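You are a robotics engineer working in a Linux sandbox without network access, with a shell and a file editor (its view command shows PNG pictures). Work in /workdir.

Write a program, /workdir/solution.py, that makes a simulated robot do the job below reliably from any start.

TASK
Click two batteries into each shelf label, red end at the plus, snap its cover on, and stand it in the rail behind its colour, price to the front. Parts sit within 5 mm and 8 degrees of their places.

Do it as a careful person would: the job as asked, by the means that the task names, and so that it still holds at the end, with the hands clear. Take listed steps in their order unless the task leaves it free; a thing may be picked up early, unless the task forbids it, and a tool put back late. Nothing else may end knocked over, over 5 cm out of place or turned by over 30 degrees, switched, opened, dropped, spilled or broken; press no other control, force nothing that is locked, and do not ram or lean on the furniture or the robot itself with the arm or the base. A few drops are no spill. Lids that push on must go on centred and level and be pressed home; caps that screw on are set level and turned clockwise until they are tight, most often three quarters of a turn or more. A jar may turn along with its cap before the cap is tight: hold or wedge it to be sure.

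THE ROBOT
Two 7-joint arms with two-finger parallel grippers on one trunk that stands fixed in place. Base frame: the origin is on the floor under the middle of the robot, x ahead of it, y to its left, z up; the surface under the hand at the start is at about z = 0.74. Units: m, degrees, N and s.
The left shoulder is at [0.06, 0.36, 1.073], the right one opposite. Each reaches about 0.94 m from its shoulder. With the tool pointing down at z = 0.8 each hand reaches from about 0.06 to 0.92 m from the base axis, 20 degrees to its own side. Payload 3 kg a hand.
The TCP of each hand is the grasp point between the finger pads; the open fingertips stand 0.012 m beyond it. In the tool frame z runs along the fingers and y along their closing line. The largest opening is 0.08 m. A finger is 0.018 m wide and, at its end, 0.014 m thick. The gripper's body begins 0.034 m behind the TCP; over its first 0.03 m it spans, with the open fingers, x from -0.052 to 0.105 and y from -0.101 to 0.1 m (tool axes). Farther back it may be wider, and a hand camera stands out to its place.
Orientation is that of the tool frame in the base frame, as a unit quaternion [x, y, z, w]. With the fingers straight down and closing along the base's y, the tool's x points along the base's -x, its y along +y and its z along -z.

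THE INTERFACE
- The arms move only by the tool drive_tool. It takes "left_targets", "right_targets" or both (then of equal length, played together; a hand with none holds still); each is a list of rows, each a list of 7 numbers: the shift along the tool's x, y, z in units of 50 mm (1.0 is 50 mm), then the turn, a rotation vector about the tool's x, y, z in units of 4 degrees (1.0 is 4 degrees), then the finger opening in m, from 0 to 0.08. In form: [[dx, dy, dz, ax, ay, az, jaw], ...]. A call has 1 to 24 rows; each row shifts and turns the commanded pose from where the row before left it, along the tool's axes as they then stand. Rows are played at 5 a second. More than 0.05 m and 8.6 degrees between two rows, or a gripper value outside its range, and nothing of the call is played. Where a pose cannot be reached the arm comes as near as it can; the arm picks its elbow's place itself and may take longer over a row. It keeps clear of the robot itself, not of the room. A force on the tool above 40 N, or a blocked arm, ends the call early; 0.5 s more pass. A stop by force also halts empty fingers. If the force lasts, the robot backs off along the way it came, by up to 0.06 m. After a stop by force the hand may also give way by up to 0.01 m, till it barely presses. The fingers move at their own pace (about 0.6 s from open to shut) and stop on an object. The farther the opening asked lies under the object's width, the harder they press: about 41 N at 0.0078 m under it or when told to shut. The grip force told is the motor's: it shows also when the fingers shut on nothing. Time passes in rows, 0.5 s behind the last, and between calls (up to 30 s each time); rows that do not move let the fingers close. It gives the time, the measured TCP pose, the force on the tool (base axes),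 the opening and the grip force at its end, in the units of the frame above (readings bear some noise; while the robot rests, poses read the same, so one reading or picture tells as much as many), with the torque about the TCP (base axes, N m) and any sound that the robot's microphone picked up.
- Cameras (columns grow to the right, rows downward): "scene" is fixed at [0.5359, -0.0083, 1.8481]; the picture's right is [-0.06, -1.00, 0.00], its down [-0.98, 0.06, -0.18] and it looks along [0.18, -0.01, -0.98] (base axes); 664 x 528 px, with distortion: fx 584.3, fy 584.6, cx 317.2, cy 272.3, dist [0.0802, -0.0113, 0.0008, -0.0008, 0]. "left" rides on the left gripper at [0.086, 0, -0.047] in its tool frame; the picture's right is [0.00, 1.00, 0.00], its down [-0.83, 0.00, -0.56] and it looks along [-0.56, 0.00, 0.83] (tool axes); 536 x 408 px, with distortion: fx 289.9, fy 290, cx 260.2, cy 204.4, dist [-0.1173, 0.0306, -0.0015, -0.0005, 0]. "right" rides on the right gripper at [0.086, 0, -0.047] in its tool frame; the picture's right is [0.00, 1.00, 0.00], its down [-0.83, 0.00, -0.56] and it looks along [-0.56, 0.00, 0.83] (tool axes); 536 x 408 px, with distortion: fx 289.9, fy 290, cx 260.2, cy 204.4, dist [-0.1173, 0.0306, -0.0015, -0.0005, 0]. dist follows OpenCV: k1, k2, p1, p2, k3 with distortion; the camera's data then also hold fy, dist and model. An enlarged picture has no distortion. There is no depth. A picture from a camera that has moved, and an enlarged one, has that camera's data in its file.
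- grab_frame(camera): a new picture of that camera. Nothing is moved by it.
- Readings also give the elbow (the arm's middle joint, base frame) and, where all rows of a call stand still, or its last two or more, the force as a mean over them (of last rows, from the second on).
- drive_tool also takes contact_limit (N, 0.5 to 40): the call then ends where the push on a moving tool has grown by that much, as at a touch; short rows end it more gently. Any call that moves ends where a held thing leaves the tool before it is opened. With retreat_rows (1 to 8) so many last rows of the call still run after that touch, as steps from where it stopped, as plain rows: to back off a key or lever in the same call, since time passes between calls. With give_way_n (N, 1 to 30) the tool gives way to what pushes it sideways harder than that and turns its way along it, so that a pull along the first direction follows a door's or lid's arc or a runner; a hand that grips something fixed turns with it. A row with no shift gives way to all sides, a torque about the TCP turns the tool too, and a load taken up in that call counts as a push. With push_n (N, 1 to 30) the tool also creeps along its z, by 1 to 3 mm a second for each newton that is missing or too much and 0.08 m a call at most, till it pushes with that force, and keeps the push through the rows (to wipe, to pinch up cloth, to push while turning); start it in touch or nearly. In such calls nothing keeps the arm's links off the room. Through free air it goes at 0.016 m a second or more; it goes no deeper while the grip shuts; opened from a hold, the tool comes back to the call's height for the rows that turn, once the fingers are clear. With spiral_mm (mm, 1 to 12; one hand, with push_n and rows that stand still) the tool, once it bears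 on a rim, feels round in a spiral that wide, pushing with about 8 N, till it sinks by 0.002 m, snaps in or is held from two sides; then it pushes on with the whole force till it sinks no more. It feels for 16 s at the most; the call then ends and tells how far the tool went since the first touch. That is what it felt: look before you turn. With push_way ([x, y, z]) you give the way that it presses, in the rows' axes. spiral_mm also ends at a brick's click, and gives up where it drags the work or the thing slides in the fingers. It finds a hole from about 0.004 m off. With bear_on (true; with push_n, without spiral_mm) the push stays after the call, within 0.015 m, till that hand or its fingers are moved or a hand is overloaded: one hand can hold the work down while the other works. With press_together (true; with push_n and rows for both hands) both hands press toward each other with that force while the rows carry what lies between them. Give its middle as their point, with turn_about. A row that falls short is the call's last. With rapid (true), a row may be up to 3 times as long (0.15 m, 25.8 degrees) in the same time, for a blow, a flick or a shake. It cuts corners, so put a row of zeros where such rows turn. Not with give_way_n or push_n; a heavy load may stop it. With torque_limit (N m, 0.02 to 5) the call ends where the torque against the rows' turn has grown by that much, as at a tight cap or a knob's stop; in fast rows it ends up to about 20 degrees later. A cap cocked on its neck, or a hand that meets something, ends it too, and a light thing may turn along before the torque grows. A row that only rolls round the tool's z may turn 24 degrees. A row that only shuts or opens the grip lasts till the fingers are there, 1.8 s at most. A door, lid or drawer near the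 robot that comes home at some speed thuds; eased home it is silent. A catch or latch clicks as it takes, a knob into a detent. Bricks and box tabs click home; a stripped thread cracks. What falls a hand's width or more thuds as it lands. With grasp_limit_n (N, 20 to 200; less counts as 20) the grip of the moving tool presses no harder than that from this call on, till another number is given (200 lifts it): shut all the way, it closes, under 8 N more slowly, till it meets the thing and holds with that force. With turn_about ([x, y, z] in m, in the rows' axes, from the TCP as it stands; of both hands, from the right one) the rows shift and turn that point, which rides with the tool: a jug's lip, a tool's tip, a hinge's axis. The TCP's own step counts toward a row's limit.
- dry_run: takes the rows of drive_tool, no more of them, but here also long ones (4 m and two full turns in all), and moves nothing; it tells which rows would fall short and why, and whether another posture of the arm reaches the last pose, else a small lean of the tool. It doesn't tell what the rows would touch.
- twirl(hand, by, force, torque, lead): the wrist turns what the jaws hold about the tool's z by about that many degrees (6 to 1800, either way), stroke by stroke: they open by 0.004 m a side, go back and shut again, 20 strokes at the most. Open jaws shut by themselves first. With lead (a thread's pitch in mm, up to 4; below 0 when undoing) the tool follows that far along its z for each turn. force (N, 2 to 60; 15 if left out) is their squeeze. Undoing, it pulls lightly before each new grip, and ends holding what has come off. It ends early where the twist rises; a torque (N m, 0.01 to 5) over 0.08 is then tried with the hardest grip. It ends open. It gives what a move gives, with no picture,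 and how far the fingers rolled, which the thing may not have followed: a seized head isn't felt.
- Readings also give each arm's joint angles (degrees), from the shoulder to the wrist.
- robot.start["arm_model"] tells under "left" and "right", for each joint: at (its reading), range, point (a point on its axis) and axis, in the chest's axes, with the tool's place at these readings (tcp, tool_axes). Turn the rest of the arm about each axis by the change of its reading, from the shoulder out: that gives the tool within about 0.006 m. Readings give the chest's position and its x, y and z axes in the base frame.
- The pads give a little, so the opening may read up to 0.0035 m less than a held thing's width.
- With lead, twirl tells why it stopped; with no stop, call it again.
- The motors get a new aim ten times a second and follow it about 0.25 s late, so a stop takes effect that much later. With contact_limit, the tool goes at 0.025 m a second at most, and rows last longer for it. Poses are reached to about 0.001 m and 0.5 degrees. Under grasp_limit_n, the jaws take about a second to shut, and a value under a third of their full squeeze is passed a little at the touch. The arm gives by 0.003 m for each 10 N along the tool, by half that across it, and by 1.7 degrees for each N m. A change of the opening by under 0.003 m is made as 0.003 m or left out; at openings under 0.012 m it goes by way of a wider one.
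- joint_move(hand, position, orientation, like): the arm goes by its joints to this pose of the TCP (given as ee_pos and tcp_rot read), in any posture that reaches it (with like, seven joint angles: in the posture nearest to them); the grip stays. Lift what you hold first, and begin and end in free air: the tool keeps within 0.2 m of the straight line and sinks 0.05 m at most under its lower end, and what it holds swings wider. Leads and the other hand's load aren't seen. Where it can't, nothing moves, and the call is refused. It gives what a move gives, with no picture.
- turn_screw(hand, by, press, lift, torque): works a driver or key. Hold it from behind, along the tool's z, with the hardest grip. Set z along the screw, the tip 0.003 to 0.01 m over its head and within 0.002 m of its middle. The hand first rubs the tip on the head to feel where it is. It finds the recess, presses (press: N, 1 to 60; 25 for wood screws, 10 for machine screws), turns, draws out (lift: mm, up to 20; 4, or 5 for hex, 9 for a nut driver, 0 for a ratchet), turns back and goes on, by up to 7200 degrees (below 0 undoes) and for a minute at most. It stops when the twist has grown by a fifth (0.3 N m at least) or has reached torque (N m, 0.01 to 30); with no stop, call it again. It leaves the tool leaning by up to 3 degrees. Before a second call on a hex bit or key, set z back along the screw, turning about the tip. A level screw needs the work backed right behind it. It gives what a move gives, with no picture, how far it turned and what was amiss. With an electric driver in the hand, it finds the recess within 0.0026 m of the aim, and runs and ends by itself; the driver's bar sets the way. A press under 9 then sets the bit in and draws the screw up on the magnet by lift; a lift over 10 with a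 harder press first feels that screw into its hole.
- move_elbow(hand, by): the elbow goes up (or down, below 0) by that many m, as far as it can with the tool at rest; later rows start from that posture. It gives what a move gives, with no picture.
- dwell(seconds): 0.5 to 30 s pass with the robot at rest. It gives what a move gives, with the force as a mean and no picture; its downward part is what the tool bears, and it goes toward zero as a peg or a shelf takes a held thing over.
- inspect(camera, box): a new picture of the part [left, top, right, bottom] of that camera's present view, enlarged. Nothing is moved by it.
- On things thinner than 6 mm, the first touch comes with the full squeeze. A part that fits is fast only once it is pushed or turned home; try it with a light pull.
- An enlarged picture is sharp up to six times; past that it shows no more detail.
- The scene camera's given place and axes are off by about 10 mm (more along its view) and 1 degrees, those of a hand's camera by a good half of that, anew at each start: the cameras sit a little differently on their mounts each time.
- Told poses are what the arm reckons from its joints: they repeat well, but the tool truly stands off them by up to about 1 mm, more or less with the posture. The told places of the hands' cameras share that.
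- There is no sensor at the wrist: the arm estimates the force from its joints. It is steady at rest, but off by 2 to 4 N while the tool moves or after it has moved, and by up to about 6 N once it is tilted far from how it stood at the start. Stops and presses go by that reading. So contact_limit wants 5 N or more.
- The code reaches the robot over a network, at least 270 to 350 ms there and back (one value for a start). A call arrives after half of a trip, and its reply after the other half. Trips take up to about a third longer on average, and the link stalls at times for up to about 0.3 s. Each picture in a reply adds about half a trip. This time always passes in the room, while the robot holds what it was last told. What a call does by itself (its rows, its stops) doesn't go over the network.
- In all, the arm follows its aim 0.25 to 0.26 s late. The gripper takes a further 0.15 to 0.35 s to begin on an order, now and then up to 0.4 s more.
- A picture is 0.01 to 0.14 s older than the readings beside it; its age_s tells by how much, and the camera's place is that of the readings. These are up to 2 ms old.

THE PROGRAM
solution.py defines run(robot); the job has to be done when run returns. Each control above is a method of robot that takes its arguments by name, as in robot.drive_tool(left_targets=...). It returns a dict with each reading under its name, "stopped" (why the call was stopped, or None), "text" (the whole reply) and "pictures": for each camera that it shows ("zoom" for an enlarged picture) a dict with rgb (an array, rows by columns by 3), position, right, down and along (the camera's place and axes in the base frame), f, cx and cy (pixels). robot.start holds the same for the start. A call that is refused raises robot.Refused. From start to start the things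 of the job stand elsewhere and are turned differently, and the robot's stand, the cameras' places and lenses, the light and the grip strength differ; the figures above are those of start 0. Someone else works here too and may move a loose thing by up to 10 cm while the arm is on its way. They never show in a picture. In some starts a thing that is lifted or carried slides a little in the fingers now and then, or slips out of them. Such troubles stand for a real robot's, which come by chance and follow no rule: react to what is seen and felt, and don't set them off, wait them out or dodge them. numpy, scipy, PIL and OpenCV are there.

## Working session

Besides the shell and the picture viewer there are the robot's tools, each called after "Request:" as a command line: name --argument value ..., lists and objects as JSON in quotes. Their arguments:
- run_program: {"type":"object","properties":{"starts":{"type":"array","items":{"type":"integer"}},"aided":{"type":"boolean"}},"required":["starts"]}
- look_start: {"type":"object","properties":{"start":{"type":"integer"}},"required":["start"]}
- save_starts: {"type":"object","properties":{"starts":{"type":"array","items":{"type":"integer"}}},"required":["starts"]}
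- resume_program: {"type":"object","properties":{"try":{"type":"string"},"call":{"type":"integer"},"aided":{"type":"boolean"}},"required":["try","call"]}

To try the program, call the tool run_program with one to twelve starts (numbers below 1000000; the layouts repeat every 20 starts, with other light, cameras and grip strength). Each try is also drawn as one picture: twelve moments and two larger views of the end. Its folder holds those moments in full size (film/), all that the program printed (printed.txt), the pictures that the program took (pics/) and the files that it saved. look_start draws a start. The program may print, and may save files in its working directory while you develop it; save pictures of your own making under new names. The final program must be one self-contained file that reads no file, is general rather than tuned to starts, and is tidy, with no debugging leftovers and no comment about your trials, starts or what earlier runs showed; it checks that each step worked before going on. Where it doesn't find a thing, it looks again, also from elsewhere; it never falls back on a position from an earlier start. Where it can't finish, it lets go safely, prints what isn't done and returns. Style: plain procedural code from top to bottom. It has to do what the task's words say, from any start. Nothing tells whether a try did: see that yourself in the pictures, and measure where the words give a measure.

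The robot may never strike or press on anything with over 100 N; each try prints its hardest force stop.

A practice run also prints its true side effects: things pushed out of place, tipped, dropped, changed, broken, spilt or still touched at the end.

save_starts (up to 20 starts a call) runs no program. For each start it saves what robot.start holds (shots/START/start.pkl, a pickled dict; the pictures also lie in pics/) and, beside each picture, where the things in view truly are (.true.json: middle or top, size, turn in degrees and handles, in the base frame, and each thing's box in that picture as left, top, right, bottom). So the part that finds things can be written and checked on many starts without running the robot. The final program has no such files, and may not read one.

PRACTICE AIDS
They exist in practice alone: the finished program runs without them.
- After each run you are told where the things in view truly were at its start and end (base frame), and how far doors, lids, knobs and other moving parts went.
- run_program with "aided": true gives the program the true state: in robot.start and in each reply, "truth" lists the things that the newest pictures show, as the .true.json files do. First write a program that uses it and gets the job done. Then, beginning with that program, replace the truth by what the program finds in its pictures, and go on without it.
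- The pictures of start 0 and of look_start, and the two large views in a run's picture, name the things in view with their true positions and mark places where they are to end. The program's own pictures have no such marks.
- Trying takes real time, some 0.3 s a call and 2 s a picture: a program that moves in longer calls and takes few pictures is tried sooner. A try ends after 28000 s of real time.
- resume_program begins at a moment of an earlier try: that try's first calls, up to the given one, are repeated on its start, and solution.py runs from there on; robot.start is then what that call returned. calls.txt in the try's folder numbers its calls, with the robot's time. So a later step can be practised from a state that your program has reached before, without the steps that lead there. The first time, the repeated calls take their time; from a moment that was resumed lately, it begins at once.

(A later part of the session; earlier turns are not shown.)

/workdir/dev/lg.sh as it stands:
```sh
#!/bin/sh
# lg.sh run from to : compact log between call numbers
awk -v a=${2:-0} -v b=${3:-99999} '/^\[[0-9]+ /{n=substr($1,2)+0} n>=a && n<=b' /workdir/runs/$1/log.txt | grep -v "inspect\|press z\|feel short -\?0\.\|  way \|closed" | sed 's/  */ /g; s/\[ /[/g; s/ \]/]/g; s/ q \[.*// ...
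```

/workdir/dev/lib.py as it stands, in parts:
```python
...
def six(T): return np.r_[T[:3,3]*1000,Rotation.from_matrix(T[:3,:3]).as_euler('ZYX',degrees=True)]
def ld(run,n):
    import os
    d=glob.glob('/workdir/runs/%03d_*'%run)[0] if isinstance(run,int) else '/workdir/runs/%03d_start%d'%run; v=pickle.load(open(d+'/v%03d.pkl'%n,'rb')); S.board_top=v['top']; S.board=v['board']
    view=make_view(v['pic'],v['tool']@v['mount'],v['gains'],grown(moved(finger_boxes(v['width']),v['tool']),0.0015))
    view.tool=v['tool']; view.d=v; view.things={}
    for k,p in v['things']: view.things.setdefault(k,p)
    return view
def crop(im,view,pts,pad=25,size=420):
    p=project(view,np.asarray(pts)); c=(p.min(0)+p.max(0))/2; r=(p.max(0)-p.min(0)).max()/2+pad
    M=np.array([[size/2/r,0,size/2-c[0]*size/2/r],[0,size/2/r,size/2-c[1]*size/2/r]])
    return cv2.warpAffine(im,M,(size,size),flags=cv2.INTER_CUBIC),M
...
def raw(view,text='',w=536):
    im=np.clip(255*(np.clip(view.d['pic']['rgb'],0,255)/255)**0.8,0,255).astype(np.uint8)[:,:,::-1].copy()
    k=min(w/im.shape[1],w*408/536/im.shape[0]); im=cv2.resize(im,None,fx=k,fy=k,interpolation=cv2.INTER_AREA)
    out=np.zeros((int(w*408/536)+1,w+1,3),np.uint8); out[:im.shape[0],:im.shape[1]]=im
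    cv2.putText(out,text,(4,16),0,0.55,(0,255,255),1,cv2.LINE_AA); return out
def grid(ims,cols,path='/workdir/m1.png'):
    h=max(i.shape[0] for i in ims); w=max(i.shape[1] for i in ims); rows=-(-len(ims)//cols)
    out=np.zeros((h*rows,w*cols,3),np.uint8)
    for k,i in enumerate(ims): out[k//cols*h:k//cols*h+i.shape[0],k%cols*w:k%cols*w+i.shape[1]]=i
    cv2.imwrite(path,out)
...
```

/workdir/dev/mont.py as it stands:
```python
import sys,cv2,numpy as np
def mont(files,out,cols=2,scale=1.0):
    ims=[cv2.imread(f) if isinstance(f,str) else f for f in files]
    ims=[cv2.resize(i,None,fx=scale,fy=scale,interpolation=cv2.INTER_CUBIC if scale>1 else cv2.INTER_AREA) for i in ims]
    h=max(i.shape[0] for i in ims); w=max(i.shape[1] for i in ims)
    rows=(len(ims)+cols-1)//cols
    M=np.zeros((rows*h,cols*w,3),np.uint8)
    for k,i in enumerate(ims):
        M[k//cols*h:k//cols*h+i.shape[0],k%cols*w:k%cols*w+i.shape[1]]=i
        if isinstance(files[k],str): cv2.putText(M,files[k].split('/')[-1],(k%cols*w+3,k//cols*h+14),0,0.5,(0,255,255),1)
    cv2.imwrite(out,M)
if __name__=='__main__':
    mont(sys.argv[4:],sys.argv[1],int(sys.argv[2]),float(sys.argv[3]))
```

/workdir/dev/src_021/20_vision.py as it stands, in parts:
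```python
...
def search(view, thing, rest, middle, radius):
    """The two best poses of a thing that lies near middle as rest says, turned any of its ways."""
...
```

```bash
cd /workdir; W=190 dev/lg.sh 030_start33 485 560 | grep -v "tag \[" | cut -c1-190;  awk '/^\[(12[5-9]|13[0-7]) /' runs/030_start33/log.txt | grep -v inspect | sed 's/  */ /g' | cut -c1-200
```

```text
[486 1092s] look 137 left
[486 1092s] sight pink label [534.9 38.1 748. 90.2 0. 0.] err [-0.1 -1.9 0.5] trueyaw -180.0 tilt 0 [0.99, 0.98]
[486 1092s] == add_battery pink label
[488 1098s] look 138 left
[488 1098s] sight battery [663. 157.7 761.2 90. 0. 0.] err [0. -2.3 0.2] trueyaw 90.0 tilt 11 [0.94, 0.94]
[499 1116s] look 139 left
[499 1116s] load battery change [-0.4 -0.2 0.3 -0.1 0.5 0.] [571.2 40.9 797.9 -180. -0.9 12.1] err [0.2 -2.1 0.9] trueyaw -180.0 tilt 24 [0.89] w 0.0094
[499 1116s] sight pink label [535.3 38.1 748. 90.1 0. 0.] err [0.3 -1.9 0.5] trueyaw -180.0 tilt 0 [0.97, 0.95]
[507 1127s] look 140 left
[507 1127s] !! SETBACK the battery does not lie squarely over its seat [0.97, 0.95, 0.19]
[507 1127s] == recover 
[509 1132s] == survey 
[511 1135s] look 141 left
[513 1138s] look 142 left
[516 1144s] look 143 right
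[518 1147s] look 144 right
[518 1147s] scene board [[415.0, 750.0], [-525.0, 325.0]] 
 pink label [519.1 42.8 748. 85.1] 
 yellow label [672.9 -100.1 798. 0.] 
 teal label [534.9 -100.3 748. -0.] 
 battery [663.3 258.8 761.2 -90.5] 
 battery [518.7 42.8 767. 176.1] 
 battery [582.7 158.9 761.2 -89.5] 
 cover [520.2 -256.3 748. 14.5] 
 cover [670.2 -358.4 748. -0.5]
[518 1147s] == look_closer 
[520 1170s] look 145 right
[520 1170s] sight cover [672.4 -360.6 748. -0. 0. 0.] err [-0.6 -0.6 -0.] trueyaw -90.0 tilt 0 [0.59, 0.99, 0.78, 0.74, 0.59]
[522 1173s] look 146 right
[522 1173s] sight cover [520.4 -256.7 748. 15. 0. 0.] err [-0.6 -0.7 -0.] trueyaw -75.0 tilt 0 [0.98, 0.85]
[525 1179s] look 147 left
[525 1179s] sight battery [519.5 42.9 767. 175.7 -0. 0.] err [0.5 -2.1 0.] trueyaw 176.0 tilt 24 [0.86, 0.9]
[527 1182s] look 148 left
[527 1182s] sight battery [582.8 158.8 761.2 -89.8 0. 0.] err [-0.2 -1.2 0.2] trueyaw -90.0 tilt 11 [0.91, 0.89]
[529 1184s] look 149 left
[529 1184s] sight battery [663.2 258.6 761.2 -89.9 0. 0.] err [0.2 -1.4 0.2] trueyaw -90.0 tilt 11 [0.91, 0.89]
[532 1191s] look 150 right
[532 1191s] sight teal label [535. -100.3 748. 0.2 0. 0.] err [0. -0.3 0.5] trueyaw 90.0 tilt 0 [0.98, 0.98]
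[535 1197s] look 151 left
[535 1197s] sight pink label [518.7 39.9 748. 85. 0. -0.] err [-0.3 -2.1 0.5] trueyaw 175.0 tilt 0 [0.89, 0.93]
[535 1197s] == lay_out battery
[535 1197s] == slide_clear battery
[543 1212s] !! SETBACK no hand could take the battery where it lay [0.89, 0.93]
[543 1212s] == recover 
[545 1217s] == survey 
[547 1219s] look 152 left
[549 1222s] look 153 left
[552 1228s] look 154 right
[554 1232s] look 155 right
[554 1232s] scene board [[415.0, 750.0], [-525.0, 325.0]] 
 pink label [525.7 78.6 748. 84.5] 
 yellow label [674.2 -99.1 798. 0.2] 
 teal label [535.2 -99.5 748. 0.3] 
 battery [590.9 156.7 753.2 -90.3] 
 battery [663.8 258.6 761.2 -88.9] 
 battery [523.9 80.5 767. 175.8] 
 cover [520.4 -255.9 748. 14.9] 
 cover [671.1 -358.6 748. -0.2]
[554 1232s] == look_closer 
[556 1259s] look 156 right
[556 1259s] sight cover [672.3 -360.2 748. -0. 0. -0.] err [-0.7 -0.2 -0.] trueyaw -90.0 tilt 0 [0.97, 0.99]
[558 1262s] look 157 right
[558 1262s] sight cover [520.5 -256.7 748. 14.7 0. -0.] err [-0.5 -0.7 -0.] trueyaw -75.0 tilt 0 [0.9, 0.88]
[126 287s] look 39 left q [ 20. 32. 16. 112. -14. 37. 45.]
[126 287s] sight yellow label [534.7 19.6 748. 89.9 -0. -0. ] err [-0.3 -2.4 0.5] trueyaw 180.0 tilt 0 [0.99, 0.98]
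[126 287s] == add_battery yellow label
[128 293s] look 40 left q [-10. 31. 32. 122. -29. 35. -47.]
[128 293s] sight battery [583.5 158.8 761.2 -90.1 -0. -0. ] err [ 0.5 -1.2 0.2] trueyaw -90.0 tilt 11 [0.97, 0.97]
[132 299s] feel short 0.9 off [ 0.4 0.2 -0.9 -0.5 0.2 0.2] F 3.7
[137 307s] !! SETBACK the fingers did not close on the battery [0.97, 0.97]
[137 307s] == recover 
```

```bash
cd /workdir; awk '/^\[(36[0-8]) /' runs/030_start30/log.txt | grep -v inspect | sed 's/  */ /g' | cut -c1-200;  awk '/^\[(49[0-9]|50[0-7]) /' runs/030_start33/log.txt | grep -v inspect | sed 's/  */ /g' | cut -c1-200; sed -n '361,368p' runs/030_start30/calls.txt;  grep -B12 "squarely" runs/030_start31/log.txt | grep -v inspect | sed 's/  */ /g' | cut -c1-200; cd dev; python3 - <<'E'
exec(open('lib.py').read())
grid([raw(ld(r,n),str(n),420) for r,n in [((30,30),98),((30,30),99),((30,30),111),((30,33),139),((30,33),140),((30,33),147)]],3)
E
```

```text
[360 762s] look 98 left q [24. 45. 13. 97. 2. 32. 32.]
[360 762s] load battery change [ 0.5 -0. 0.3 -0. 0.2 0. ] [ 619.2 -60. 796.3 -179.3 -0.1 12.1] err [1.2 0. 0.3] trueyaw -179.0 tilt 17 [0.89] w 0.0094
[360 762s] sight teal label [586.3 -63.5 748. 90.9 0. -0. ] err [ 0.3 -0.5 0.5] trueyaw -179.0 tilt 0 [0.96, 0.93]
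[364 768s] feel short -0.8 off [ 0.1 0.3 0.7 0.1 0.1 -0.1] F 0.7
[368 772s] look 99 left q [ 23. 41. 14. 100. 1. 33. 33.]
[368 772s] !! SETBACK the battery does not lie squarely over its seat [0.96, 0.93, 0.89]
[368 772s] == recover 
[492 1104s] feel short 0.1 off [ 0.4 -0.5 -0.1 0.1 0.1 -0.4] F 0.4
[496 1111s] closed left battery 0.0094
[497 1112s] way left margin 0.62 grasp [ 0. -0. 9.9 -0. 0. 180. ] seat [ 534.9 40.6 767. -179.8 -0. 12. ]
[499 1116s] look 139 left q [ 21. 32. 10. 119. 14. 24. 17.]
[499 1116s] load battery change [-0.4 -0.2 0.3 -0.1 0.5 0. ] [ 571.2 40.9 797.9 -180. -0.9 12.1] err [ 0.2 -2.1 0.9] trueyaw -180.0 tilt 24 [0.89] w 0.0094
[499 1116s] sight pink label [535.3 38.1 748. 90.1 0. 0. ] err [ 0.3 -1.9 0.5] trueyaw -180.0 tilt 0 [0.97, 0.95]
[503 1122s] feel short 0.1 off [ 1. 0.7 -0.2 -0.2 -0.4 -0. ] F 1.6
[507 1127s] look 140 left q [ 21. 28. 10. 122. 14. 25. 18.]
[507 1127s] !! SETBACK the battery does not lie squarely over its seat [0.97, 0.95, 0.19]
[507 1127s] == recover 
361 757.3 s drive_tool
362 761.8 s drive_tool
363 762.1 s inspect
364 763.6 s drive_tool
365 765.3 s drive_tool
366 766.8 s drive_tool
367 767.8 s drive_tool
368 769.3 s drive_tool
[57 138s] look 19 right q [ 43. 35. -5. 109. 4. 36. -54.]
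[57 138s] sight battery [551.6 10.2 761.4 90. 0. 0. ] err [-1.4 0.2 0.4] trueyaw 90.0 tilt 11 [0.58, 0.97, 0.97, 0.56, 0.56]
[61 145s] feel short 0.1 off [-0.7 -0. -0.1 0. 0.2 0.1] F -0.5
[62 147s] closed right battery 0.0093
[63 148s] way right margin 0.62 grasp [ -0. 0. 9.9 180. 0. 180. ] seat [ 595. -163.5 767.2 180. 0. 0. ]
[65 152s] look 20 right q [ 10. 26. 11. 129. -10. 26. -151.]
[65 152s] load battery change [ 0.3 -0. 0.6 -0. 0.9 0. ] [ 560.3 -163.4 797. 179.7 0.9 -0.1] err [-0.7 0.6 -0. ] trueyaw -180.0 tilt 11 [0.75] w 0.0093
[65 152s] sight yellow label [ 595. -145.4 748.2 89.5 0. -0. ] err [-1. -0.4 0.7] trueyaw -180.0 tilt 0 [0.98, 0.97]
[69 158s] feel short -0.4 off [ 0.2 -0.2 0.4 -0. -0.1 0.1] F -1.6
[73 162s] look 21 right q [ 8. 23. 13. 128. -10. 30. -151.]
[73 162s] !! SETBACK the battery does not lie squarely over its seat [0.98, 0.97, 0.86]
```

View /workdir/m1.png

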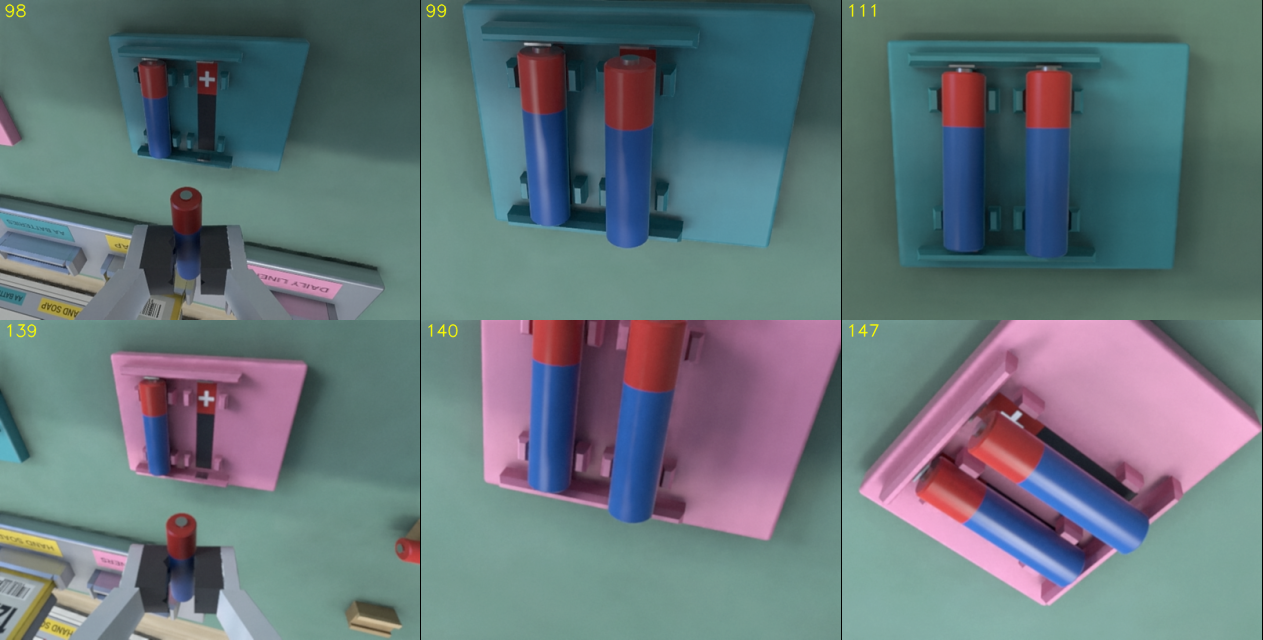

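```bash
cd /workdir; W=190 dev/lg.sh 030_start31 73 125 | grep -v "tag \[\|look [0-9]\|cover" | cut -c1-190 | head -40; cat > solution.py <<'E'
def run(robot):
    s = robot.start
    print(s['right_ee_pos'], s['right_gripper_width'], s['right_wrist_force'])
    r = robot.grab_frame(camera='right')
    for t in r.get('truth', []):
        if t['name'] in ('shelf label', 'battery'): print(t['name'], t['centre'], t['yaw'], t['tilt'])
E
```

```text
[73 162s] !! SETBACK the battery does not lie squarely over its seat [0.98, 0.97, 0.86]
[75 170s] == survey 
[84 186s] scene board [[465.0, 795.0], [-675.0, 175.0]] 
 pink label [584. -359.6 748.2 -0.1] 
 yellow label [592.8 -149.2 748.2 91.] 
 teal label [599.5 -252.3 748.2 -5.] 
 battery [551.9 109.6 761.4 -90.2] 
 battery [632. 107.5 761.4 89.6] 
 battery [711.6 108.2 761.4 -89.8] 
 battery [631.6 8.2 761.4 -90.] 
 battery [711.4 6.7 761.4 89.] 
 battery [595.9 -169. 761.4 178.5] 
[84 186s] == look_closer 
[92 212s] sight battery [596.9 -165.5 761.4 177.9 -0. -0.] err [2.9 0.5 -5.6] trueyaw 178.0 tilt 12 [0.93, 0.91, 0.81]
[95 220s] sight battery [713. 9.7 761.4 89.4 -0. -0.] err [0. -0.3 0.4] trueyaw 90.0 tilt 11 [0.88, 0.88]
[97 222s] sight battery [633.3 10.9 761.4 -90.7 0. 0.] err [0.3 0.9 0.4] trueyaw -90.0 tilt 11 [0.95, 0.95]
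[99 224s] sight battery [632.7 109.8 761.4 89.6 -0. 0.] err [-0.3 -0.2 0.4] trueyaw 90.0 tilt 11 [0.51, 0.85, 0.83, 0.51, 0.51]
[101 227s] sight battery [712.8 110.8 761.4 -90.5 0. -0.] err [-0.2 0.8 0.4] trueyaw -90.0 tilt 11 [0.95, 0.95]
[103 230s] sight battery [553.3 110.6 761.4 -90.6 0. 0.] err [0.3 0.6 0.4] trueyaw -90.0 tilt 11 [0.94, 0.94]
[106 235s] sight pink label [585.2 -358.6 748.2 -0. 0. 0.] err [-0.8 1.4 0.7] trueyaw 90.0 tilt 0 [0.99, 0.99]
[108 238s] sight teal label [599.8 -249.4 748.2 -3.9 0. 0.] err [-1.2 0.6 0.7] trueyaw 86.0 tilt 0 [0.99, 0.99]
[110 240s] sight yellow label [592.3 -147.2 748.2 91.6 0. 0.] err [-0.7 0.8 0.7] trueyaw -178.0 tilt 0 [1.0, 1.0]
[110 240s] == lay_out battery
[112 243s] sight battery [593.8 -166.1 767.2 178.3 -0. 0.] err [-0.2 -0.1 0.2] trueyaw 178.0 tilt 12 [0.94, 0.81, 0.94]
[120 257s] load battery change [-1. 0.1 0.5 0. 2.4 -0.] [662.5 -469.3 783.2 179.9 -2.2 0.3] err [0.5 1.7 -0.8] trueyaw -180.0 tilt 12 [0.84] w 0.0093
```

Request:
resume_program --try "030_start31" --call 69 --aided true

```text
start 31: the program ran to its end; ended at 158 s after 1 calls; force stops 0; side effects: el cell5 is still touched; picture: runs/031_start31/film.png
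truly, at the start (base frame, m): shelf label middle [0.586, -0.36, 0.755], turned 90.0 degrees; shelf label middle [0.589, -0.162, 0.755], turned 167.0 degrees; shelf label middle [0.601, -0.25, 0.755], turned 86.0 degrees; battery middle [0.713, 0.11, 0.761], turned -90.0 degrees; battery middle [0.713, 0.01, 0.761], turned 90.0 degrees; battery cover middle [0.723, -0.51, 0.755], turned -90.0 degrees; battery middle [0.633, 0.11, 0.761], turned 90.0 degrees; battery middle [0.633, 0.01, 0.761], turned -90.0 degrees; battery cover middle [0.641, -0.586, 0.755], turned -131.0 degrees; battery middle [0.553, 0.11, 0.761], turned -90.0 degrees; battery middle [0.553, 0.01, 0.761], turned 90.0 degrees; battery cover middle [0.543, -0.51, 0.755], turned -90.0 degrees; green kit board middle [0.633, -0.25, 0.749], turned -90.0 degrees; label rail middle [0.728, -0.25, 0.761], turned -90.0 degrees; shelf label leaflet middle [0.956, -0.318, 0.873], turned -99.0 degrees
truly, at the end (base frame, m): shelf label middle [0.586, -0.36, 0.755], turned 90.0 degrees; shelf label middle [0.596, -0.145, 0.755], turned -180.0 degrees; shelf label middle [0.601, -0.25, 0.755], turned 86.0 degrees; battery middle [0.713, 0.11, 0.761], turned -90.0 degrees; battery middle [0.713, 0.01, 0.761], turned 90.0 degrees; battery cover middle [0.723, -0.51, 0.755], turned -90.0 degrees; battery middle [0.633, 0.11, 0.761], turned 90.0 degrees; battery middle [0.633, 0.01, 0.761], turned -90.0 degrees; battery cover middle [0.641, -0.586, 0.755], turned -131.0 degrees; battery middle [0.553, 0.11, 0.761], turned -90.0 degrees; battery middle [0.595, -0.165, 0.768], turned 180.0 degrees; battery cover middle [0.543, -0.51, 0.755], turned -90.0 degrees; green kit board middle [0.633, -0.25,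 0.749], turned -90.0 degrees; label rail middle [0.728, -0.25, 0.761], turned -90.0 degrees; shelf label leaflet middle [0.956, -0.318, 0.873], turned -99.0 degrees
[0.5944, -0.1639, 0.7784] 0.0093 [0.3, -0.1, -1.6]
shelf label [0.586, -0.36, 0.755] 90.0 0
shelf label [0.596, -0.145, 0.755] -180.0 0
shelf label [0.601, -0.25, 0.755] 86.0 0
battery [0.713, 0.11, 0.761] -90.0 11
battery [0.713, 0.01, 0.761] 90.0 11
battery [0.633, 0.11, 0.761] 90.0 11
battery [0.633, 0.01, 0.761] -90.0 11
battery [0.553, 0.11, 0.761] -90.0 11
battery [0.595, -0.165, 0.768] 180.0 11
```

Request:
resume_program --try "030_start31" --call 70 --aided true

```text
start 31: the program ran to its end; ended at 160 s after 1 calls; force stops 0; side effects: none; picture: runs/032_start31/film.png
truly, at the start (base frame, m): shelf label middle [0.586, -0.36, 0.755], turned 90.0 degrees; shelf label middle [0.589, -0.162, 0.755], turned 167.0 degrees; shelf label middle [0.601, -0.25, 0.755], turned 86.0 degrees; battery middle [0.713, 0.11, 0.761], turned -90.0 degrees; battery middle [0.713, 0.01, 0.761], turned 90.0 degrees; battery cover middle [0.723, -0.51, 0.755], turned -90.0 degrees; battery middle [0.633, 0.11, 0.761], turned 90.0 degrees; battery middle [0.633, 0.01, 0.761], turned -90.0 degrees; battery cover middle [0.641, -0.586, 0.755], turned -131.0 degrees; battery middle [0.553, 0.11, 0.761], turned -90.0 degrees; battery middle [0.553, 0.01, 0.761], turned 90.0 degrees; battery cover middle [0.543, -0.51, 0.755], turned -90.0 degrees; green kit board middle [0.633, -0.25, 0.749], turned -90.0 degrees; label rail middle [0.728, -0.25, 0.761], turned -90.0 degrees; shelf label leaflet middle [0.956, -0.318, 0.873], turned -99.0 degrees
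truly, at the end (base frame, m): shelf label middle [0.586, -0.36, 0.755], turned 90.0 degrees; shelf label middle [0.593, -0.148, 0.755], turned -178.0 degrees; shelf label middle [0.601, -0.25, 0.755], turned 86.0 degrees; battery middle [0.713, 0.11, 0.761], turned -90.0 degrees; battery middle [0.713, 0.01, 0.761], turned 90.0 degrees; battery cover middle [0.723, -0.51, 0.755], turned -90.0 degrees; battery middle [0.633, 0.11, 0.761], turned 90.0 degrees; battery middle [0.633, 0.01, 0.761], turned -90.0 degrees; battery cover middle [0.641, -0.586, 0.755], turned -131.0 degrees; battery middle [0.553, 0.11, 0.761], turned -90.0 degrees; battery middle [0.594, -0.166, 0.767], turned 178.0 degrees; battery cover middle [0.543, -0.51, 0.755], turned -90.0 degrees; green kit board middle [0.633, -0.25, 0.749], turned -90.0 degrees; label rail middle [0.728, -0.25, 0.761], turned -90.0 degrees; shelf label leaflet middle [0.956, -0.318, 0.873], turned -99.0 degrees
[0.5945, -0.1641, 0.7783] 0.0154 [0.5, 0.0, -1.4]
shelf label [0.586, -0.36, 0.755] 90.0 0
shelf label [0.593, -0.148, 0.755] -178.0 0
shelf label [0.601, -0.25, 0.755] 86.0 0
battery [0.713, 0.11, 0.761] -90.0 11
battery [0.713, 0.01, 0.761] 90.0 11
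battery [0.633, 0.11, 0.761] 90.0 11
battery [0.633, 0.01, 0.761] -90.0 11
battery [0.553, 0.11, 0.761] -90.0 11
battery [0.594, -0.166, 0.767] 178.0 12
```

```bash
cd /workdir/dev; cat > t30.py <<'E'
exec(open('lib.py').read())
ims=[]
for run,n,c in (((28,26),128,(0.553,0.11)),((28,26),125,(0.553,0.11)),((30,33),40,(0.583,0.16))):
    v=ld(run,n)
    im=np.clip(255*(np.clip(v.d['pic']['rgb'],0,255)/255)**0.8,0,255).astype(np.uint8)[:,:,::-1].copy()
    pts=np.array([(c[0]+a,c[1]+b,v.d['top']+z) for a in(-.012,.012) for b in (-.014,.014) for z in (0,.012)])
    im,M=crop(im,v,pts,10,620)
    print(six(v.camera), v.d['top'])
    ims.append(im); 
    cv2.imwrite('/tmp/c%d.png'%n,im); np.save('/tmp/M%d.npy'%n,M)
grid(ims[:2],2)
E
python3 t30.py
```

```text
[588.3  153.63 879.85 -13.52   0.53 145.07] 0.7477199054884227
[475.84 110.57 902.54  83.14   0.29 145.06] 0.7477199054884227
[586.68 216.73 868.7    0.26   0.95 145.73] 0.7479544776120373
```

View /workdir/m1.png

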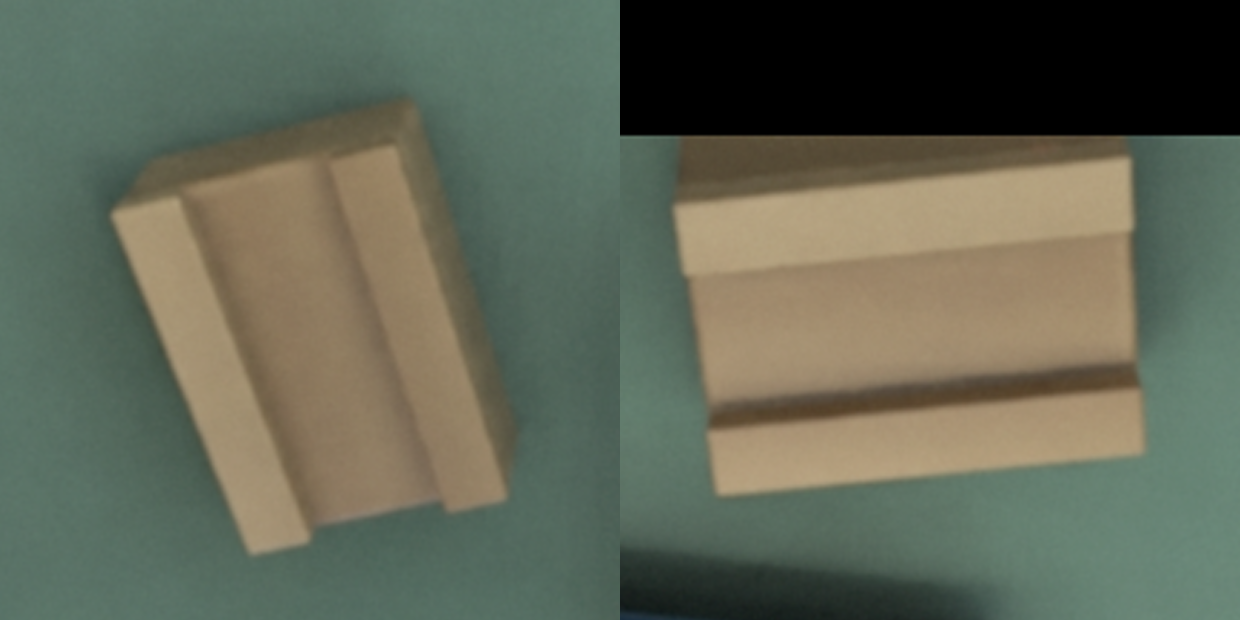

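```bash
cd /workdir; grep -n "SETBACK\|INJECT" runs/030_start35/log.txt | head -12 | cut -c1-130;  grep -n "SETBACK\|INJECT" runs/030_start34/log.txt | cut -c1-130; grep -B8 "not close" runs/030_start32/log.txt | grep -v inspect | sed 's/  */ /g' | cut -c1-170
```

```text
66:[62 167s] !! INJECT battery row 2 of 14 [672.5 101.9 797.6]
67:[63 171s]   * drive_tool ['left_targets'] INJECTED []
68:[63 171s] !! SETBACK the battery has slipped out of the left hand [0.94, 0.7, 0.94]
137:[112 283s] !! INJECT battery row 2 of 24 [664.8  49.8 792.5]
138:[113 287s]   * drive_tool ['right_targets'] INJECTED []
139:[113 287s] !! SETBACK the battery has slipped out of the right hand [0.56, 0.56, 0.97, 0.73, 0.56, 0.56]
210:[163 405s] !! SETBACK the yellow label has slipped out of the left hand [0.98, 0.96]
312:[250 573s] !! INJECT battery row 7 of 15 [635.6  78.9 803.9]
313:[251 578s]   * drive_tool ['left_targets'] INJECTED []
314:[251 578s] !! SETBACK the battery has slipped out of the left hand [0.97, 0.97]
402:[322 721s] !! INJECT cover row 10 of 24 [ 655.  -127.7  797.5]
403:[323 728s]   * drive_tool ['right_targets'] INJECTED []
78:[70 188s] !! INJECT battery row 8 of 14 [505.7 104.9 805.3]
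79:[71 193s]   * drive_tool ['left_targets'] INJECTED []
80:[71 193s] !! SETBACK the battery has slipped out of the left hand [0.94, 0.95]
210:[169 406s] !! INJECT battery row 3 of 14 [501.4 203.4 799.6]
211:[170 411s]   * drive_tool ['left_targets'] INJECTED []
212:[170 411s] !! SETBACK the battery has slipped out of the left hand [0.95, 0.97]
276:[215 518s] !! INJECT battery row 10 of 13 [567.2 108.1 807. ]
277:[216 523s]   * drive_tool ['left_targets'] INJECTED []
278:[216 523s] !! SETBACK the battery has slipped out of the left hand [0.94, 0.94]
355:[276 649s] !! SETBACK the cover is not where it was [0.0, 0.0]
417:[323 754s] !! SETBACK the cover cannot be set down [0.89, 0.91]
419:[324 755s] !! INJECT cover row 3 of 24 [547.1 -25.6 804. ]
420:[325 762s]   * drive_tool ['right_targets'] INJECTED []
421:[325 762s] !! SETBACK the cover has slipped out of the right hand [0.89, 0.91]
457:[347 822s] !! SETBACK the battery is not where it was [0.58, 0.5, 0.42, 0.41, 0.39, 0.37]
518:[397 936s] !! SETBACK the battery is not where it was [0.59, 0.55, 0.47, 0.41, 0.33, 0.33]
547:[422 984s] !! SETBACK the cover cannot be set down [0.96, 0.89]
702:[587 1311s] !! SETBACK the battery is not where it was [0.0, 0.0]
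854:[750 1647s] !! SETBACK no hand could take the battery where it lay [0.97, 0.97]
[361 762s] look 86 left q [ 24. 54. 12. 72. -12. 55. 38.]
[361 762s] sight teal label [665.1 -48.8 748.2 90.2 0. 0. ] err [0.1 0.2 0.7] trueyaw 180.0 tilt 0 [0.95, 0.95]
[361 762s] == add_cover teal label
[364 770s] look 87 right q [-26. 50. 23. 85. -23. 49. 2.]
[364 770s] sight cover [ 741.9 -451.2 748.2 -86.9 -0. -0. ] err [-0.1 -0.2 0.2] trueyaw 3.0 tilt 0 [0.82, 0.95, 0.82, 0.95, 0.82]
[368 776s] feel short -0.2 off [-0.2 0.4 0.2 0.2 -0. -0.3] F 3.0
[370 782s] !! SETBACK the fingers did not close on the cover [0.95, 0.82, 0.95, 0.82, 0.95, 0.82]
```

```bash
cd /workdir; W=150 dev/lg.sh 030_start32 370 400 | grep "cover" | head -5; echo; W=170 dev/lg.sh 030_start35 323 375 | grep -v "tag \[\|battery \[" | head -40; echo;  W=190 dev/lg.sh 030_start34 300 425 | grep -v "tag \[\|look [0-9]" | grep -v "sight battery.*tilt 11" | head -70
```

```text
[370 782s] !! SETBACK the fingers did not close on the cover [0.95, 0.82, 0.95, 0.82, 0.95, 0.82]
[370 782s] == recover 
 cover [694.3 -472.7 748.2 81.1] 
 cover [820.7 -409.6 748.2 -0.5]
[383 819s] sight cover [694.5 -472.3 748.2 81.2 -0. -0.] err [-0.5 -0.3 0.2] trueyaw -9.0 tilt 0 [1.0, 0.88]

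[323 728s] * drive_tool ['right_targets'] INJECTED []
[323 728s] !! SETBACK the cover has slipped out of the right hand [1.0, 1.0]
[323 728s] == recover 
[326 736s] * joint_move [] None []
[326 736s] == survey 
[328 738s] look 97 left
[330 741s] look 98 left
[333 748s] look 99 right
[335 751s] look 100 right
[335 751s] scene board [[565.0, 900.0], [-530.0, 325.0]] 
 pink label [686.9 -210.5 747.7 -0.3] 
 yellow label [665. 19.1 747.7 90.] 
 teal label [703.2 -101.6 747.7 50.4] 
 cover [822.2 -361.1 747.7 -0.7] 
 cover [722.3 -396.4 747.7 80.4] 
 cover [656.8 -163.5 753.6 40.2]
[335 751s] == look_closer 
[337 782s] look 101 right
[337 782s] sight cover [723.2 -395.8 747.7 80.5 0. -0.] err [0.2 0.2 -0.3] trueyaw -9.0 tilt 0 [1.0, 1.0]
[339 785s] look 102 right
[339 785s] sight cover [823.2 -360.1 747.7 -0.4 -0. -0.] err [0.2 -0.1 -0.3] trueyaw -90.0 tilt 0 [1.0, 1.0]
[341 788s] look 103 right
[341 788s] sight cover [655.8 -164. 755.8 39.9 -0.6 -15.5] err [0.6 -0.7 0.6] trueyaw -50.0 tilt 16 [0.36, 0.93, 0.33, 0.81, 0.32]
[343 794s] * joint_move [] None []
[345 798s] look 104 left
[345 798s] !! SETBACK the battery is not where it was [0.89, 0.68, 0.89, 0.84, 0.66, 0.84]
[347 801s] look 105 left
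[349 804s] look 106 left
[351 806s] look 107 left
[353 809s] look 108 left
[356 816s] look 109 right
[356 816s] sight pink label [686.3 -209.3 747.7 -0.2 -0. 0.] err [0.3 0.7 0.2] trueyaw 90.0 tilt 0 [0.99, 0.99]
[358 818s] look 110 right
[358 818s] sight teal label [705.4 -102.6 747.7 50.1 -0. 0.] err [0.4 0.4 0.2] trueyaw 140.0 tilt 0 [0.98, 0.98]
[360 824s] * joint_move [] None []
[362 827s] look 111 left
[362 827s] sight yellow label [665.2 19.6 747.7 90.3 -0. 0.] err [-0.8 0.6 0.2] trueyaw -180.0 tilt 0 [0.95, 0.95]
[362 827s] == lay_out cover
[362 827s] == slide_clear cover
[371 846s] !! SETBACK no hand could take the cover where it lay [0.95, 0.95]

[304 716s] sight pink label [535.2 -172.6 748.2 166.9 0. -0.] err [1.2 0.4 0.7] trueyaw -103.0 tilt 0 [0.99, 0.99]
[306 719s] sight teal label [524.6 -28.9 748.2 -100.1 0. 0.] err [0.6 1.1 0.7] trueyaw -10.0 tilt 0 [0.98, 0.97]
[309 726s] sight yellow label [533.1 97.8 748.2 100.9 -0. 0.] err [0.1 -0.2 0.7] trueyaw -169.0 tilt 0 [0.39, 0.79, 0.8, 0.37, 0.39]
[309 726s] == add_cover yellow label
[312 733s] sight cover [573. -336.2 748.2 1.5 -0. -0.] err [0. -0.2 0.2] trueyaw -88.0 tilt 0 [1.0, 1.0]
[321 750s] load cover change [0.2 -0.3 -1.3 -0. 0.6 0.2] [527.9 124.3 788.6 100.9 0.7 0.1] err [0.9 0.4 0.6] trueyaw 11.0 tilt 0 [0.84] w 0.0586
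[321 750s] sight yellow label [535.3 98.3 748.2 101. 0. 0.] err [2.3 0.3 0.7] trueyaw -169.0 tilt 0 [0.89, 0.91]
[323 754s] * drive_tool ['right_targets'] stopped in row 4 (right hand): the force on the tool changed by as much as was asked; the commanded pose now lies on the row's line, as far along as
[323 754s] feel short 13.8 off [-0. -1.5 -13.8 -0.1 -0.2 0.2] F 0.2
[323 754s] !! SETBACK the cover cannot be set down [0.89, 0.91]
[323 754s] == recover 
[324 755s] !! INJECT cover row 3 of 24 [547.1 -25.6 804.]
[325 762s] * drive_tool ['right_targets'] INJECTED []
[325 762s] !! SETBACK the cover has slipped out of the right hand [0.89, 0.91]
[325 762s] == recover 
[327 767s] == survey 
[336 781s] scene board [[415.0, 750.0], [-475.0, 375.0]] 
 pink label [535.4 -173.1 748.2 166.8] 
 yellow label [531.4 95.7 748.2 100.2] 
 teal label [526.6 -29.5 748.2 -100.] 
 battery [661.4 309.4 761.4 -89.7] 
 battery [661.3 206.7 761.4 89.2] 
 battery [568.6 -270. 761.4 179.9] 
 battery [571.3 99.8 761.4 -114.5] 
 cover [584.7 -436.8 748.2 -72.1] 
 cover [673.2 -309.3 748.2 -0.6] 
 cover [550.1 12.5 751.2 79.4]
[336 781s] == look_closer 
[338 808s] sight cover [584.7 -436.4 748.2 -72.2 0. 0.] err [0.7 -0.4 0.2] trueyaw 18.0 tilt 0 [0.99, 0.99]
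[340 811s] sight cover [673.8 -309.5 748.2 -0. -0. -0.] err [0.8 0.5 0.2] trueyaw -90.0 tilt 0 [0.95, 0.97]
[345 820s] sight cover [547.7 14. 754.4 78.6 17.8 -0.7] err [0. -0.9 -0.9] trueyaw -11.0 tilt 17 [0.23, 0.51, 0.48, 0.95, 0.35]
[347 822s] !! SETBACK the battery is not where it was [0.58, 0.5, 0.42, 0.41, 0.39, 0.37]
[354 835s] sight pink label [535.6 -172.8 748.2 167.1 0. -0.] err [1.6 0.2 0.7] trueyaw -103.0 tilt 0 [0.97, 0.98]
[356 838s] sight teal label [524.7 -29.2 748.2 -100. 0. 0.] err [0.7 0.8 0.7] trueyaw -10.0 tilt 0 [0.97, 0.98]
[359 845s] sight yellow label [531.2 96.9 748.2 100.3 0. 0.] err [-0.8 -0.1 0.7] trueyaw -170.0 tilt 0 [0.91, 0.88]
[359 845s] == lay_out cover
[362 853s] sight cover [548.9 14.6 755.7 79. 17.5 -0.1] err [1.2 -0.4 0.4] trueyaw -11.0 tilt 17 [0.61, 0.72, 0.31, 0.57, 0.61]
[370 868s] load cover change [0.6 -0.2 -0.7 -0. 0.3 0.1] [528.9 -270.3 778.9 0.2 -0.1 0.1] err [0.9 -0.3 0.9] trueyaw -90.0 tilt 0 [0.73, 0.73, 0.74, 0.73] w 0.0586
[376 877s] == survey 
[386 894s] scene board [[415.0, 750.0], [-480.0, 375.0]] 
 pink label [535.7 -173.3 748.2 166.8] 
 yellow label [531.9 94.9 748.2 100.8] 
 teal label [526.8 -29.6 748.2 -100.1] 
 battery [662.5 208.5 761.4 89.3] 
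 battery [662.4 309.1 761.4 -89.4] 
 battery [568.9 -270.1 761.4 -179.9] 
 battery [572. 99.3 761.4 -112.8] 
 cover [496.1 -269.8 748.2 -0.2] 
 cover [585. -436.7 748.2 -72.2] 
 cover [673.4 -309.4 748.2 -0.3]
[386 894s] == look_closer 
[388 922s] sight cover [585. -436.4 748.2 -72.3 0. 0.] err [1. -0.4 0.2] trueyaw 18.0 tilt 0 [1.0, 0.98]
[390 925s] sight cover [674.1 -309.9 748.2 -0. -0. -0.] err [1.1 0.1 0.2] trueyaw -90.0 tilt 0 [0.97, 0.99]
[394 930s] sight cover [496. -270. 748.2 -0.5 0. -0.] err [1. 0. 0.2] trueyaw -90.0 tilt 0 [1.0, 1.0]
[397 936s] !! SETBACK the battery is not where it was [0.59, 0.55, 0.47, 0.41, 0.33, 0.33]
[404 948s] sight pink label [534.9 -172.6 748.2 166.9 0. -0.] err [0.9 0.4 0.7] trueyaw -103.0 tilt 0 [0.97, 0.98]
[406 951s] sight teal label [525.2 -28.9 748.2 -100.1 0. 0.] err [1.2 1.1 0.7] trueyaw -10.0 tilt 0 [0.96, 0.96]
[409 958s] sight yellow label [531.9 97. 748.2 100.4 -0. 0.] err [-0.1 -0. 0.7] trueyaw -170.0 tilt 0 [0.35, 0.82, 0.82, 0.43, 0.35]
[409 958s] == add_cover yellow label
[412 965s] sight cover [496.2 -269.8 748.2 -0.3 -0. 0.] err [1.2 0.2 0.2] trueyaw -90.0 tilt 0 [0.98, 1.0]
[420 980s] load cover change [0.2 -0.3 -0.9 0.1 0.9 -0.1] [529. 122.4 789.5 100.2 0.7 0.4] err [2. -0.5 1.5] trueyaw 10.0 tilt 0 [0.87] w 0.0586
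[420 980s] sight yellow label [533.5 97.6 748.2 100.7 0. -0.] err [1.5 0.6 0.7] trueyaw -170.0 tilt 0 [0.96, 0.89]
[422 984s] * drive_tool ['right_targets'] stopped in row 4 (right hand): the force on the tool changed by as much as was asked; the commanded pose now lies on the row's line, as far along as
[422 984s] feel short 14.8 off [-0.7 -1. -14.8 0. 0.1 0.4] F 2.2
[422 984s] !! SETBACK the cover cannot be set down [0.96, 0.89]
[422 984s] == recover 
```

```bash
cd /workdir; grep -E "^\[(321|347|397|420|587|7[34][0-9]) .*look" runs/030_start34/log.txt | cut -c1-60; cd dev; python3 - <<'E'
exec(open('lib.py').read())
import re
L=open('/workdir/runs/030_start34/log.txt').read()
n=lambda c:int(re.search(r'\[%d \d+s\] look (\d+)'%c,L).group(1))
grid([raw(ld(r,k),str(k),420) for r,k in [((30,34),n(321)),((30,34),n(347)),((30,34),n(397)),((30,35),103),((30,35),104),((30,35),99)]],3)
for k in (n(347),):
    for t in ld((30,34),k).d['truth']: print(t['name'],t['centre'],t['yaw'],t['tilt'])
E
```

```text
[321 750s] look 104 right q [ 39.  43.   7.  97.  -8.  41. -
[347 822s] look 113 left q [ -5.  27.  31. 124. -24.  36.  1
[397 936s] look 129 left q [ -7.  28.  33. 123. -26.  36.  1
[420 980s] look 136 right q [ 31.  44.  17.  97. -17.  42. -
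[587 1311s] look 167 left q [  6.  30.  23. 121. -21.  32. -
[736 1610s] look 195 left q [  23.   52.   35.   86.  -34.  
[741 1618s] look 196 left q [  23.   52.   35.   86.  -34.  
shelf label [0.534, -0.173, 0.755] -103.0 0
shelf label [0.532, 0.097, 0.755] -170.0 0
shelf label [0.524, -0.03, 0.755] -10.0 0
battery [0.663, 0.31, 0.761] -90.0 11
battery [0.663, 0.21, 0.761] 90.0 11
battery cover [0.673, -0.31, 0.755] -90.0 0
battery [0.531, 0.099, 0.761] -169.0 9
battery [0.574, -0.273, 0.753] 180.0 11
battery cover [0.584, -0.436, 0.755] 18.0 0
battery [0.572, 0.101, 0.761] -143.0 109
battery [0.535, 0.079, 0.761] -169.0 9
battery cover [0.548, 0.017, 0.762] -11.0 17
green kit board [0.583, -0.05, 0.749] -90.0 0
label rail [0.678, -0.05, 0.761] -90.0 0
shelf label leaflet [0.903, -0.067, 0.873] -87.0 0
security tag [0.498, -0.74, 0.75] -110.0 0
```

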